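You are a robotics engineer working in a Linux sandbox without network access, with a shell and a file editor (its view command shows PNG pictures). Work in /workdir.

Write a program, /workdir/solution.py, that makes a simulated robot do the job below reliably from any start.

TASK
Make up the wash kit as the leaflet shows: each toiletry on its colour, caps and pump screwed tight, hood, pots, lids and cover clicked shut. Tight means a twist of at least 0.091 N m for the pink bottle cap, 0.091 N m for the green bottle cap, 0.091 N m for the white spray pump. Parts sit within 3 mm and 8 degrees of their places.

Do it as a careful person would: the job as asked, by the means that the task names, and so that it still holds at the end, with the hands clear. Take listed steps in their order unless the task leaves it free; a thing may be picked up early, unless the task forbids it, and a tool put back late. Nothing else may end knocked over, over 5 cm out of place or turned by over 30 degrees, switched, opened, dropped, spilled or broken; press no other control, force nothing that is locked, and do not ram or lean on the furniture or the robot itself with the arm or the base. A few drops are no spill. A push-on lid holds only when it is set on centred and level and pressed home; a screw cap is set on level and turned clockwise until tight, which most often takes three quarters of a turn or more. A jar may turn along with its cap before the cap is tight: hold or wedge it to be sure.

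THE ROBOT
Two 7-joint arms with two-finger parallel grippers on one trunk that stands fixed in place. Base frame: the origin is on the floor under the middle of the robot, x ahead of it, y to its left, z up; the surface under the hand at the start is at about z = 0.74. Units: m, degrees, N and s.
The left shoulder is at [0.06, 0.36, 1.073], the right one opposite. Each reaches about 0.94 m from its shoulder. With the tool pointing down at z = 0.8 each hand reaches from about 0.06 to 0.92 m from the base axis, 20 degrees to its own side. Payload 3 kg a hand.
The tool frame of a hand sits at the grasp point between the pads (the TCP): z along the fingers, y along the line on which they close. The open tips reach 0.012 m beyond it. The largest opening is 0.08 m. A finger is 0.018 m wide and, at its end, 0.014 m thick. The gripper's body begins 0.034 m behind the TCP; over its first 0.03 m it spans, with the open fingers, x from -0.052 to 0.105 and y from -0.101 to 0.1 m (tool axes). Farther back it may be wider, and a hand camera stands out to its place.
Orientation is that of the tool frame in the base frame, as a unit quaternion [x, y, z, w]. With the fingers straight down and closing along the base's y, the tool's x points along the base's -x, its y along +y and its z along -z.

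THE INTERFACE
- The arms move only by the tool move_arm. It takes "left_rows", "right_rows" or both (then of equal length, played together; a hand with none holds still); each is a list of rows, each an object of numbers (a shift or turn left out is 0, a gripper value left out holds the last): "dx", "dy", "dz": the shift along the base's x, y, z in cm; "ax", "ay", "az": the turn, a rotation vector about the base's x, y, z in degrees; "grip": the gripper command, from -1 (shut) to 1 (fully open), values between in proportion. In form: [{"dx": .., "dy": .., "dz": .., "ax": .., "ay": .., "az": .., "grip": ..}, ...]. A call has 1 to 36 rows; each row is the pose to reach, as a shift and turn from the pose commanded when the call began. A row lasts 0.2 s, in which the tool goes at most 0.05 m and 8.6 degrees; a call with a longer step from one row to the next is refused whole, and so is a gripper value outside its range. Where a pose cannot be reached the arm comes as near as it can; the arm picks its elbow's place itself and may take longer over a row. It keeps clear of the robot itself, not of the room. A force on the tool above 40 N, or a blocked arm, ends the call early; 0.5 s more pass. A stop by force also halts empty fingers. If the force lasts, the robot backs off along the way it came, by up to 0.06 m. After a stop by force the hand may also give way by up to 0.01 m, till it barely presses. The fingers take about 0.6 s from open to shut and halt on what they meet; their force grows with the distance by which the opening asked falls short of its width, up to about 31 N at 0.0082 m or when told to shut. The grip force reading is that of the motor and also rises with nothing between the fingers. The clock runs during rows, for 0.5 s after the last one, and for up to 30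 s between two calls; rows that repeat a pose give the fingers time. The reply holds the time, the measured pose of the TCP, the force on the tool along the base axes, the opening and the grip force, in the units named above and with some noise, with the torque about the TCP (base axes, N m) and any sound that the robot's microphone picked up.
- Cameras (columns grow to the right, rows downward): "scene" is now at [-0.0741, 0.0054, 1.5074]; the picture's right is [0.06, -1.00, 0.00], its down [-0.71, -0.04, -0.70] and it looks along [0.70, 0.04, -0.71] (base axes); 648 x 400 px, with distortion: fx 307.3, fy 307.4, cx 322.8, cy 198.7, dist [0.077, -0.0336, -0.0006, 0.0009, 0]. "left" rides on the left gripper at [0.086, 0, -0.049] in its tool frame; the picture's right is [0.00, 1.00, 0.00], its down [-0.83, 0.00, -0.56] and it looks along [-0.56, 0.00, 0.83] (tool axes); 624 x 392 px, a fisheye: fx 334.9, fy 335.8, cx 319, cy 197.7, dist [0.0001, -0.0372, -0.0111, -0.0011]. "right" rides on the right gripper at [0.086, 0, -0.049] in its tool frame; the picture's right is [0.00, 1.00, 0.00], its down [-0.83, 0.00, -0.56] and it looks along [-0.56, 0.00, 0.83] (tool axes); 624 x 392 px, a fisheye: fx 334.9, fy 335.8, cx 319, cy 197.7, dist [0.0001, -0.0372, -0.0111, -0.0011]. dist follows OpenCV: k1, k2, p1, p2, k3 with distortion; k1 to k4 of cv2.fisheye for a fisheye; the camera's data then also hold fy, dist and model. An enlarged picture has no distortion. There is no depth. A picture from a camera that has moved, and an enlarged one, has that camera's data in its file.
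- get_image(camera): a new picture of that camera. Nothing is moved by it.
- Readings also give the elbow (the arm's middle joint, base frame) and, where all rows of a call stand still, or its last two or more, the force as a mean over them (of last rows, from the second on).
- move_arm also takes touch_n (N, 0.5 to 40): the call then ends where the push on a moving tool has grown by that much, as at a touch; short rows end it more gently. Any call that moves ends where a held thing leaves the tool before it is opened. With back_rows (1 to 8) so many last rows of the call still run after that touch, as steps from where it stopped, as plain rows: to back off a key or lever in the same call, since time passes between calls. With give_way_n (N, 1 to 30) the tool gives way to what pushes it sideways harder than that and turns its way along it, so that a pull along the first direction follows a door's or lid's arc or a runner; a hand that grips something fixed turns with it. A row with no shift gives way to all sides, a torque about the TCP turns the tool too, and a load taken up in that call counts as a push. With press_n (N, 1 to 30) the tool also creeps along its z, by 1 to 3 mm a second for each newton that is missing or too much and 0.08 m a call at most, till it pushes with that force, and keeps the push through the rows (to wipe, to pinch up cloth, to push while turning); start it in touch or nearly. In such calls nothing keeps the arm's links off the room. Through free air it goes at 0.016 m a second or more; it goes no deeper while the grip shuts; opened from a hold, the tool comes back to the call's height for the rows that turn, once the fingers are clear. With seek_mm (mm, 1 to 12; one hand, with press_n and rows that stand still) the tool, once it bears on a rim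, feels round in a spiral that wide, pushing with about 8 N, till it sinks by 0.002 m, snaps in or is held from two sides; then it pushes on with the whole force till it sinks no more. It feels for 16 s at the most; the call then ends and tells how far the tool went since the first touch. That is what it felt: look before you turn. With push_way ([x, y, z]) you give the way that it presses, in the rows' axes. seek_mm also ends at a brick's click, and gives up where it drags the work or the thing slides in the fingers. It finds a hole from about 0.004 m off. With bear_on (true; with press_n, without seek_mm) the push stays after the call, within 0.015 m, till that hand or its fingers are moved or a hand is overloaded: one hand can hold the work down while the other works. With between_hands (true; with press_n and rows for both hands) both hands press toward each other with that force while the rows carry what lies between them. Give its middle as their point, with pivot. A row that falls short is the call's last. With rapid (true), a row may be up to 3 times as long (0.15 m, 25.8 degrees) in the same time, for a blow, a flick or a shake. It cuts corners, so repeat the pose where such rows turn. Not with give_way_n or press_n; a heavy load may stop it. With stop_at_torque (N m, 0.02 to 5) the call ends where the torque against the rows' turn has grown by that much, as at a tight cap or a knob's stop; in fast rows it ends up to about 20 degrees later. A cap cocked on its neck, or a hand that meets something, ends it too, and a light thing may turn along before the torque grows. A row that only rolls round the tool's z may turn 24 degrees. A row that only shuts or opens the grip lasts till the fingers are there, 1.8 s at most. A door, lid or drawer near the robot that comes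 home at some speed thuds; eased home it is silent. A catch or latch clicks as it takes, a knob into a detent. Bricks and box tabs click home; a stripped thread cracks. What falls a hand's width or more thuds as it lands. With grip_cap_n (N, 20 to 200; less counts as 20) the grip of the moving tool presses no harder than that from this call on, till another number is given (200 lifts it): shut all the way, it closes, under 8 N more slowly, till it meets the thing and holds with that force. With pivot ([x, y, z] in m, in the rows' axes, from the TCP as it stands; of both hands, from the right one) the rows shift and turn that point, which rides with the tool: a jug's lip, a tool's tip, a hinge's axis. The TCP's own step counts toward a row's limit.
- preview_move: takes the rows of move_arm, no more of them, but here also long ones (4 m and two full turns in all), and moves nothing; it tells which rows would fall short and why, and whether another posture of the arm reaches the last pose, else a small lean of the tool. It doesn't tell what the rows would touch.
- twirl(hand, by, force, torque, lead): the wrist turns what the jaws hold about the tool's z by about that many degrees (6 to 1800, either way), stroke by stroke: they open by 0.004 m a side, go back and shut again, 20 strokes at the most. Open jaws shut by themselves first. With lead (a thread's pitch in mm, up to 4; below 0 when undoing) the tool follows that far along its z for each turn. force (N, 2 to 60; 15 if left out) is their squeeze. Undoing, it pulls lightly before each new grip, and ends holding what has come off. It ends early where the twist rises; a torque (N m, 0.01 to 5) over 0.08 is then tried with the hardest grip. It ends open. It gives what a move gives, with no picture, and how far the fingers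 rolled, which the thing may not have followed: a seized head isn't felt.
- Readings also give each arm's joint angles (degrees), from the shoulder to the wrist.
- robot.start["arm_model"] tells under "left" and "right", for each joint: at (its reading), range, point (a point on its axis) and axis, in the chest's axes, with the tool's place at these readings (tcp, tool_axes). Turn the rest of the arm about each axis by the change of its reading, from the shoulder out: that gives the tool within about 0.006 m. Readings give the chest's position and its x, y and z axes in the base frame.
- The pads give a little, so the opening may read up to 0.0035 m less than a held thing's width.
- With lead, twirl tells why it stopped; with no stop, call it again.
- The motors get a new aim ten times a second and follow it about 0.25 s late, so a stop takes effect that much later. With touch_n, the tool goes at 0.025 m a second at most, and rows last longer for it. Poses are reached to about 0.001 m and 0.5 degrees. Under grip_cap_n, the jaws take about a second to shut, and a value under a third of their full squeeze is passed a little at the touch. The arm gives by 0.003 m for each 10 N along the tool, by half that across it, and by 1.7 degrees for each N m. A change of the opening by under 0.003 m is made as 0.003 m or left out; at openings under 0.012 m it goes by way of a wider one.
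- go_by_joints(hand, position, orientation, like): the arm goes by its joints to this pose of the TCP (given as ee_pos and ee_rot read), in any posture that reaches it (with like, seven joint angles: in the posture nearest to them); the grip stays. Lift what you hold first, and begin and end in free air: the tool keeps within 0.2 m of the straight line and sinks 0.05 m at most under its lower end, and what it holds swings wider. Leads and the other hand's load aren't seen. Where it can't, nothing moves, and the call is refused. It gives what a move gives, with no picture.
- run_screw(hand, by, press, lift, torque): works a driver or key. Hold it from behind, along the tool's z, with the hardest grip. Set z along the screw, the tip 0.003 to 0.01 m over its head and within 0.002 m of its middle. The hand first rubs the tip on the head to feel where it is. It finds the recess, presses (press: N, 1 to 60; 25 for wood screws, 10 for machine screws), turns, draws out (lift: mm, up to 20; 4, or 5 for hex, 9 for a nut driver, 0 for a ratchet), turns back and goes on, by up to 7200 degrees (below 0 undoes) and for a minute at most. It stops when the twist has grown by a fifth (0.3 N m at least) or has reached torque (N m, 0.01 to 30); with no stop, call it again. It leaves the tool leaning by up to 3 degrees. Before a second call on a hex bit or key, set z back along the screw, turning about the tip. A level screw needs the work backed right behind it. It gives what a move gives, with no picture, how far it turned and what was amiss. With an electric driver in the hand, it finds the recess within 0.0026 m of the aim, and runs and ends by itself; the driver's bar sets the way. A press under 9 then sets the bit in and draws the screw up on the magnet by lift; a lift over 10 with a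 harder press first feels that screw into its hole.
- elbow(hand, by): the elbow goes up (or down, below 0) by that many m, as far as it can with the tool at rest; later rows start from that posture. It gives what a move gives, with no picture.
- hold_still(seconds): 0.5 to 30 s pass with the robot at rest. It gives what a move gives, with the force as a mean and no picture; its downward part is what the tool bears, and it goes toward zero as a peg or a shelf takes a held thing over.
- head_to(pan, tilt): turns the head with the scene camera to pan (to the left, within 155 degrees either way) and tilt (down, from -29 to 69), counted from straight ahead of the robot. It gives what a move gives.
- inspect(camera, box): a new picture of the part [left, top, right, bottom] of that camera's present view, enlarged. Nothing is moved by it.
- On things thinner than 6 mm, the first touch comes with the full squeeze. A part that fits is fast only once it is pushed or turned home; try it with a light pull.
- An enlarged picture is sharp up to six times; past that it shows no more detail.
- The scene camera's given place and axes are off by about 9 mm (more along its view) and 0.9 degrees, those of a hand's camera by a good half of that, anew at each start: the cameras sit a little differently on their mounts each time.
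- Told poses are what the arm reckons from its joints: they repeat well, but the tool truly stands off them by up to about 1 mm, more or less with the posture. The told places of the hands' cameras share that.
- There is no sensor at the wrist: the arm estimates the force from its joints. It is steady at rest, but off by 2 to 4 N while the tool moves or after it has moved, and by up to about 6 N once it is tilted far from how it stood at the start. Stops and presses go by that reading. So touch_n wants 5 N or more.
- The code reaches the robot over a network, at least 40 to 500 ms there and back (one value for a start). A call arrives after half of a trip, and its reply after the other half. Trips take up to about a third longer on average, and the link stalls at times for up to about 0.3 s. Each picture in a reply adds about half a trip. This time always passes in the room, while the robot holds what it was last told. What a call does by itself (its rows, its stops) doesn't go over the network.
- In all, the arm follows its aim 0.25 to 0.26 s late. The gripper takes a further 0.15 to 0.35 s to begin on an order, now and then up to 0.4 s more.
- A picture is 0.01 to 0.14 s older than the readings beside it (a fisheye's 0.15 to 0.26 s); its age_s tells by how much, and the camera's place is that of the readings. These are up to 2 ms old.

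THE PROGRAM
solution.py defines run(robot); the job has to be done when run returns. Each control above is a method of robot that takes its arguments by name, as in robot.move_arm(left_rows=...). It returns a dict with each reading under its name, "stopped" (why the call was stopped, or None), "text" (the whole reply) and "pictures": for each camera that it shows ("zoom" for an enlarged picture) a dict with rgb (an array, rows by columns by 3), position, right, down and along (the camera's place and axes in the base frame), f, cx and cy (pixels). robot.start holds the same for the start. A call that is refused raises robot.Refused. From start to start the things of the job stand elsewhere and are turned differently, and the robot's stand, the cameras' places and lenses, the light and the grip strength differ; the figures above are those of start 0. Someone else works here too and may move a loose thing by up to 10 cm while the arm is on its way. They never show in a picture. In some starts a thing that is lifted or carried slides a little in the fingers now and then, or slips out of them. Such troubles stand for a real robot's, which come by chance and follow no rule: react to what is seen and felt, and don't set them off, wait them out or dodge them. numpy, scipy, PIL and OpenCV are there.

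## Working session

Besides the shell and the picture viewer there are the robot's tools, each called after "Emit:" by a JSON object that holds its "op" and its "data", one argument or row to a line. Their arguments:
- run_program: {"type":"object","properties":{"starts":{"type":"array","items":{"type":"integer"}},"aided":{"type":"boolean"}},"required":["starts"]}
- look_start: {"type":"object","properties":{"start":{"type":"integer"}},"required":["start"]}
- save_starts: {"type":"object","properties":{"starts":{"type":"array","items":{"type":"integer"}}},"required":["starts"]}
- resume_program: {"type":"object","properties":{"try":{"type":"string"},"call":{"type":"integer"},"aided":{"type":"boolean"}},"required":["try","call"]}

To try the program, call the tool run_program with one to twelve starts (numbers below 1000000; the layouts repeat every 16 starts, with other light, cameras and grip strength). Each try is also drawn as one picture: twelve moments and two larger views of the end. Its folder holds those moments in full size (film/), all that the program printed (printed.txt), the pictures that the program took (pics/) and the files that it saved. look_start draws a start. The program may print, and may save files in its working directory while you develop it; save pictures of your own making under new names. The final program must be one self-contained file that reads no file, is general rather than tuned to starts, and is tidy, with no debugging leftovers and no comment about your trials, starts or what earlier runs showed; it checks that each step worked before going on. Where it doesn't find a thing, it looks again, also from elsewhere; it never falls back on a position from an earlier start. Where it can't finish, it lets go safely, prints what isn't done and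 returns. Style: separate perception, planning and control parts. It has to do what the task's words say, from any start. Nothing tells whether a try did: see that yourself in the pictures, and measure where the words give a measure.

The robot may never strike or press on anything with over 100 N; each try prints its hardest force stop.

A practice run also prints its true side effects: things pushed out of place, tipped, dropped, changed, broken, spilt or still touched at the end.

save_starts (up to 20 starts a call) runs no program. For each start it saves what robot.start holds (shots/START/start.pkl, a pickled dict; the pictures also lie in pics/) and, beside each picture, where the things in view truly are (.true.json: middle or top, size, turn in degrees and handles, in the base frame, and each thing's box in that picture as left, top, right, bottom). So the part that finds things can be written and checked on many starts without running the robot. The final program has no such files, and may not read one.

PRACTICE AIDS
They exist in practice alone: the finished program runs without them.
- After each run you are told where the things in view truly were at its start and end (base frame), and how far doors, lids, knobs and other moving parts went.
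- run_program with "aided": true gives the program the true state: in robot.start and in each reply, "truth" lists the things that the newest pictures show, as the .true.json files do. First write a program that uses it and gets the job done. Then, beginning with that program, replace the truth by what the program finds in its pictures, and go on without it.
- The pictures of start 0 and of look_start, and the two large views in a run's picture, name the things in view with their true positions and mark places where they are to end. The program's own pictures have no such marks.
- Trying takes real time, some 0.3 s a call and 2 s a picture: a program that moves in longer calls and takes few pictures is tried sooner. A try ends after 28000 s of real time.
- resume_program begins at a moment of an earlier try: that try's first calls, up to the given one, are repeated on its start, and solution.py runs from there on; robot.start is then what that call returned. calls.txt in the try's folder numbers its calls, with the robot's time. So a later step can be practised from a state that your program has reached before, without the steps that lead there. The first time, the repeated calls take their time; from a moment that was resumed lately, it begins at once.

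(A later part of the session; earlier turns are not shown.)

```bash
cd /workdir; ls; wc -l src/*.py; cat mk.sh
```

```text
__pycache__
build.sh
dev
mk.sh
pics
runs
shots
solution.py
src
src_v1
src_v2
src_v3
start0
   109 src/0_head.py
   221 src/1_parts.py
   458 src/2_perception.py
   614 src/3_planning.py
   737 src/4_control.py
   237 src/5_job.py
  2376 total
#!/bin/bash
# mk.sh LAST [checkpoint] [extra file]
cd /workdir; cat src/[0-9]*.py dev/devrun.py $3 > solution.py
if [ -n "$2" ]; then echo "RESUME='/workdir/$2'" >> solution.py; else echo "RESUME=None" >> solution.py; fi
echo "LAST=$1" >> solution.py; python3 -m py_compile solution.py
```

```bash
cd /workdir; cat src/0_head.py src/1_parts.py
```

```text
"""Makes up the travel wash kit in the leaflet's order, with two arms and their hand cameras.

Lengths are in mm, angles in degrees; a pose is a 4 x 4 matrix in the base frame.
The parts: geometry, the kit's shapes, perception, planning, control, and the job itself.
"""
import itertools
from dataclasses import dataclass, replace

import cv2
import numpy as np
from scipy.ndimage import gaussian_filter1d, maximum_filter1d, uniform_filter1d
from scipy.optimize import least_squares
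from scipy.spatial.transform import Rotation


class Trouble(Exception):
    """A step did not work out."""


class Missing(Trouble):
    """A thing is not where it was."""

    def __init__(self, name):
        super().__init__(f"the {name} is not where it was")
        self.name = name


class Blocked(Trouble):
    """A hand cannot move a thing, unless some loose parts keep off the room that it needs."""

    def __init__(self, name, parts=(), room=()):
        super().__init__(f"there is no way to take the {name}")
        self.name, self.parts, self.room = name, parts, room


# ======================================================================================
# Geometry
# ======================================================================================

def turn(axes, angles):
    return Rotation.from_euler(axes, angles, degrees=True).as_matrix()


def make_pose(place=(0, 0, 0), rotation=np.eye(3)):
    pose = np.eye(4)
    pose[:3, :3], pose[:3, 3] = rotation, place
    return pose


def upright(x=0.0, y=0.0, z=0.0, yaw=0.0):
    return make_pose((x, y, z), turn("z", yaw))


def twist(vector):
    """The pose that shifts by vector[:3] and turns by the rotation vector vector[3:]."""
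    return make_pose(vector[:3], Rotation.from_rotvec(vector[3:6], degrees=True).as_matrix())


def apply(pose, points):
    return np.asarray(points, float) @ pose[:3, :3].T + pose[:3, 3]


def inverse(pose):
    return make_pose(-pose[:3, 3] @ pose[:3, :3], pose[:3, :3].T)


def raised(pose, height):
    return upright(z=height) @ pose


def yaw_of(pose):
    return np.degrees(np.arctan2(pose[1, 0] - pose[0, 1], pose[0, 0] + pose[1, 1]))


def bearing_of(pose):
    return np.degrees(np.arctan2(pose[1, 3], pose[0, 3]))


def righted(pose, height=0.0):
    """A pose set upright about the point at a height on its axis."""
    return upright(*apply(pose, (0, 0, height)), yaw_of(pose)) @ upright(z=-height)


def tilt_of(pose):
    return np.degrees(np.arccos(np.clip(pose[2, 2], -1, 1)))


def wrap(angle, period=360):
    return (angle + period / 2) % period - period / 2


def distance(a, b):
    return np.linalg.norm(a[:3, 3] - b[:3, 3])


def offset(a, b):
    """How far apart two poses are, seen from above."""
    return np.linalg.norm(a[:2, 3] - b[:2, 3])


def turn_between(a, b):
    """The rotation vector, in base axes, that takes pose a to pose b."""
    return Rotation.from_matrix(b[:3, :3] @ a[:3, :3].T).as_rotvec(degrees=True)


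def ramp(value, zero, one):
    return np.clip((value - zero) / (one - zero), 0, 1)


# ======================================================================================
# The kit: each shape stands on its own z = 0, turned as in the case (x along the rows)
# ======================================================================================

NOMINAL_TABLE = 740.0
FLOOR, RIM, LEDGE = 4.0, 24.0, 13.4
DOT_RADIUS = 14.95
CELLS = {"pink": (-54, 27), "green": (0, 27), "blue": (54, 27),
         "orange": (-54, -27), "yellow": (0, -27), "black": (54, -27)}
SQUARE = 5


def ring(z, a, b=None, power=2, centre=(0, 0)):
    """A level outline: an ellipse, or with a higher power a rounded square."""
    angle = np.linspace(0, 2 * np.pi, 48, endpoint=False)
    c, s = np.cos(angle), np.sin(angle)
    size = (abs(c) ** power + abs(s) ** power) ** (-1 / power)
    return np.c_[centre[0] + a * size * c, centre[1] + (b or a) * size * s, np.full(48, z)]


def rectangle(z, a, b, centre=(0, 0)):
    return np.array([(centre[0] + i * a, centre[1] + j * b, z) for i, j in ((1, 1), (-1, 1), (-1, -1), (1, -1))], float)


def lathe(*profile, power=2):
    """A convex piece from (z, half width[, half depth]) steps."""
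    return np.array([ring(*step, power=power) for step in profile])


def block(z0, z1, a, b, centre=(0, 0)):
    return np.array([rectangle(z0, a, b, centre), rectangle(z1, a, b, centre)])


def bevelled(z0, z1, a, b, bevel):
    return np.array([rectangle(z, a - less, b - less) for z, less in ((z0, bevel), (z0 + bevel, 0), (z1 - bevel, 0), (z1, bevel))])


def frame_bars(z0, z1, a, b, thickness):
    h = thickness / 2
    return ([block(z0, z1, a, h, (0, s * (b - h))) for s in (1, -1)]
            + [block(z0, z1, h, b, (s * (a - h), 0)) for s in (1, -1)])


def resample(loop, step):
    """Points at even steps round a closed line."""
    closed = np.vstack([loop, loop[:1]])
    run = np.r_[0, np.cumsum(np.linalg.norm(np.diff(closed, axis=0), axis=1))]
    at = np.linspace(0, run[-1], max(4, int(np.ceil(run[-1] / step))), endpoint=False)
    return np.stack([np.interp(at, run, closed[:, k]) for k in range(3)], axis=1)


def surface(pieces, step):
    """Points on the sides and tops of convex pieces."""
    loops = []
    for piece in pieces:
        rings = list(piece) + [0 * piece[-1] + piece[-1].mean(axis=0)]
        for low, high in zip(rings, rings[1:]):
            count = int(np.ceil(np.linalg.norm(high - low, axis=1).min() / step)) or 1
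            loops += [low + (high - low) * k / count for k in range(count)]
    return np.vstack([resample(loop, step) for loop in loops])


class Shape:
    """pieces: convex pieces that show in the colour; frames: pieces of which a dark border shows;
    rims: (loop, what is inside it), seen from where it runs anticlockwise; others: pieces that only take up room;
    period: the turn after which its outline is the same (0: round); faced: it has a front all the same."""

    def __init__(self, colour, period, pieces, rims=(), others=(), frames=(), step=3.5, faced=False):
        self.colour, self.period = colour, period
        self.pieces, self.rims, self.frames, self.others = list(pieces), list(rims), list(frames), list(others)
        self.symmetry = 360 if faced else period
        self.points = surface(self.pieces + self.others, step)
        corners = np.vstack([p.reshape(-1, 3) for p in self.pieces] + [loop for loop, _ in self.rims])
        self.corners = np.vstack([corners] + [p.reshape(-1, 3) for p in self.frames])
        self.middle = (corners.min(axis=0) + corners.max(axis=0)) / 2
        self.radius = np.linalg.norm(corners - self.middle, axis=1).max()
        self.height = self.points[:, 2].max()
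        self.box = np.c_[self.points.min(axis=0), self.points.max(axis=0)].reshape(1, 6)


def hollow_foot(radius, power=2):
    return ring(0, radius, power=power)[::-1], "hollow"


def bottle_shape(colour):
    return Shape(colour, 0, [lathe((0, 20), (56.5, 20), (62.5, 10)), lathe((62.5, 10), (73.9, 10), (74.7, 9.2))],
                 [(ring(74.7, 6.9), "hollow")], faced=True)


def pot_shape(colour):
    return Shape(colour, 0, [lathe((0, 21.4), (20.3, 21.6)), lathe((20.3, 18.2), (25.4, 18.2), (26.2, 17.2))],
                 [(ring(26.2, 15.3), "hollow"), hollow_foot(18.4)])


def cap_shape(colour, radius, height, bevel, bore):
    return Shape(colour, 0, [lathe((0, radius), (height - bevel, radius), (height, radius - bevel))], [hollow_foot(bore)])


def divider_shape(half_length):
    return Shape("navy", 180, [bevelled(0, 19.1, half_length, 1.6, 0.8)])


CASE = Shape("grey", 360, [],
             [(ring(FLOOR, DOT_RADIUS, centre=cell), colour) for colour, cell in CELLS.items()]
             + [(rectangle(RIM - 0.2, 79.1, 52.05), "hollow")],
             frame_bars(0, RIM, 82, 55, 3) + frame_bars(11, LEDGE, 85.7, 58.6, 3.6))
DIVIDERS = LONG_DIVIDER, SHORT_DIVIDER = divider_shape(78.5), divider_shape(51.5)
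NOTCHES = {LONG_DIVIDER: ((-27, 0, 14.8), (27, 0, 14.8)), SHORT_DIVIDER: ((0, 0, 4.3),)}
NOZZLE = Shape("white", 0, [lathe((8.0, 10), (9.7, 10)), lathe((9.7, 4.6), (16.1, 2.9))],
               [(ring(16.2, 1.2), "hollow")], [lathe((0, 6.9), (8, 6.9))], step=2.5)
PUMP = Shape("white", 0, [lathe((53.5, 13.6), (68.4, 13.7)), lathe((68.4, 9), (73.7, 9)), lathe((73.7, 6.5), (86.2, 6.5))],
             others=[lathe((0, 2), (53.5, 2))])
HOLDER = Shape("yellow", 90, [lathe((0, 22.8), (8.3, 23), power=SQUARE),
                              lathe((8.3, 20.3), (14.8, 20.3), (15.5, 19.5), power=SQUARE)],
               [(ring(15.4, 17.4, power=SQUARE), "hollow")])
SOAP = Shape("soap", 90, [lathe((0, 13.4), (3, 16.4), (18.1, 16.4), (21.1, 13.4), power=SQUARE)])
SOAP_LID = Shape("yellow", 90, [lathe((0, 23.1), (19.3, 23.2), (20.9, 21.6), power=SQUARE)], [hollow_foot(20.4, SQUARE)])
TUBE = Shape("black", 180, [lathe((37.3, 12.7, 11.2), (52, 14.2, 9.4)), lathe((52, 14.2, 9.4), (68, 16.2, 5.1)),
                            lathe((68, 16.2, 5.1), (82.7, 19, 0.6))],
             others=[lathe((0, 16.5), (15, 14.5), (17, 13), (37, 13)), block(83, 89, 19, 1)], faced=True)
COVER = Shape("navy", 180, [bevelled(96.7, 114.2, 29.4, 7, 1.4)], others=[block(0, 98.3, 85.8, 58.9)],
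              frames=[block(0, 7.9, 85.8, 58.9)], step=6)
RACK = Shape("wood", 360, [block(0, 8, 96, 58)], step=6)
STAND = Shape("wood", 360, [block(0, 8, 96, 26)], others=[lathe((8, 10), (65, 10)) + (67, 0, 0)], step=5)
LEAFLET_SLOPE = np.array([130.0, 0.0, 268.0])

SHAPES = {
    "long divider": LONG_DIVIDER, "first short divider": SHORT_DIVIDER, "second short divider": SHORT_DIVIDER,
    "pink bottle": bottle_shape("pink"), "green bottle": bottle_shape("green"), "blue bottle": bottle_shape("blue"),
    "first nozzle": NOZZLE, "second nozzle": NOZZLE, "pump": PUMP,
    "pink cap": cap_shape("pink", 13.7, 22.9, 1, 10.5), "green cap": cap_shape("green", 13.7, 22.9, 1, 10.5),
    "hood": cap_shape("blue", 11.8, 22.7, 0.8, 9.3),
    "orange pot": pot_shape("orange"), "soap holder": HOLDER, "tube": TUBE,
    "soap": SOAP, "purple pot": pot_shape("purple"),
    "soap lid": SOAP_LID, "pot lid": cap_shape("purple", 21.7, 12.3, 1.7, 18.4), "cover": COVER,
    "case": CASE, "rack": RACK, "stand": STAND,
}
IN_CELLS = {"pink": "pink bottle", "green": "green bottle", "blue": "blue bottle",
            "orange": "orange pot", "yellow": "soap holder", "black": "tube"}
BOARDS = {  # where the parts that come on a board sit on it
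    "rack": {"long divider": upright(0, 40, 8), "first short divider": upright(0, 0, 8), "second short divider": upright(0, -40, 8)},
    "stand": {"first nozzle": upright(-69.3, 0, 8), "second nozzle": upright(-11.2, 0, 8), "pump": upright(67, 0, 12)},
}


@dataclass
class Fitting:
    """How a part goes onto its base. entry: how far above its seat it has to be in line; rest: how far above
    it it lies before it is fastened; handle: the part by which it can be lifted afterwards, with all under it;
    mark: the part that shows the seat better than the base does."""
    base: str
    seat: np.ndarray
    entry: float
    fastening: str = None
    rest: float = 0.0
    handle: str = None
    mark: str = None


def in_slots(x, yaw):
    return Fitting("case", upright(x, 0, FLOOR, yaw), RIM - FLOOR, rest=4)


def in_cell(colour, handle=None):
    return Fitting("case", upright(*CELLS[colour], FLOOR), RIM - FLOOR, handle=handle)


FITTINGS = {
    "long divider": in_slots(0, 0), "first short divider": in_slots(-27, 90), "second short divider": in_slots(27, 90),
    "pink bottle": in_cell("pink"), "green bottle": in_cell("green"), "blue bottle": in_cell("blue"),
    "first nozzle": Fitting("pink bottle", upright(z=66.7), 8, "push", 1),
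    "second nozzle": Fitting("green bottle", upright(z=66.7), 8, "push", 1),
    "pump": Fitting("blue bottle", upright(z=9.5), 66, "screw", 5, "pump"),
    "pink cap": Fitting("pink bottle", upright(z=63), 20, "screw", 5.5, "pink cap", "first nozzle"),
    "green cap": Fitting("green bottle", upright(z=63), 20, "screw", 5.5, "green cap", "second nozzle"),
    "hood": Fitting("pump", upright(z=68.4), 18, "click", 1, "hood"),
    "soap holder": in_cell("yellow"), "orange pot": in_cell("orange"), "tube": in_cell("black", "tube"),
    "soap": Fitting("soap holder", upright(z=2), 14, mark="case"),
    "purple pot": Fitting("orange pot", upright(z=20.3), 6, "press", 1, "purple pot"),
    "soap lid": Fitting("soap holder", upright(z=8.3), 15, "press", 7, mark="case"),
    "pot lid": Fitting("purple pot", upright(z=20.3), 6, "press", 1, "purple pot"),
    "cover": Fitting("case", upright(z=LEDGE), 92, "click", 1.3),
}


@dataclass
class Fall:
    """How a part may lie after a fall. tilts: about its x, the one on its side first; waists: (height, width) at
    which the fingers can take it then; steady: the tilt from which it drops back onto its foot; drop: how far it may."""
    tilts: tuple
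    waists: tuple = ()
    steady: float = 0.0
    drop: float = 4.0


FALLS = {
    **{shape: Fall((90,)) for shape in DIVIDERS},
    **{SHAPES[f"{colour} bottle"]: Fall((90,), ((46, 40),), 10) for colour in ("pink", "green", "blue")},
    **{SHAPES[f"{colour} cap"]: Fall((90, 180), ((12, 27.4),), 24) for colour in ("pink", "green")},
    **{SHAPES[f"{colour} pot"]: Fall((90, 180), ((12, 43),), 24) for colour in ("orange", "purple")},
    SHAPES["hood"]: Fall((90, 180), ((12, 23.6),), 22),
    SHAPES["pot lid"]: Fall((90, 180), ((8, 43.4), (3, 43.4)), 30),
    NOZZLE: Fall((64, 139), ((8.9, 20),), 16),
    PUMP: Fall((90, 112), ((61, 27.4),), drop=20),
    HOLDER: Fall((90, 180), ((6, 46), (2, 46)), 30),
    SOAP: Fall((90,), ((11, 32.8),), 28),
    SOAP_LID: Fall((90, 180), ((11, 46.3),), 30),
    TUBE: Fall((98,), ((54, 28.8),), 6),
    COVER: Fall(()),
}


def uncovered(shape):
    """A shape with all that shows of it when it does not stand in anything."""
    return Shape("white", 0, shape.pieces + shape.others, shape.rims) if shape.colour == "white" else shape


def resting(shape, rotation):
    """The pose in which a shape, so turned, lies on z = 0 with its middle over the origin."""
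    return make_pose(-np.r_[(rotation @ shape.middle)[:2], (shape.points @ rotation[2]).min()], rotation)
```

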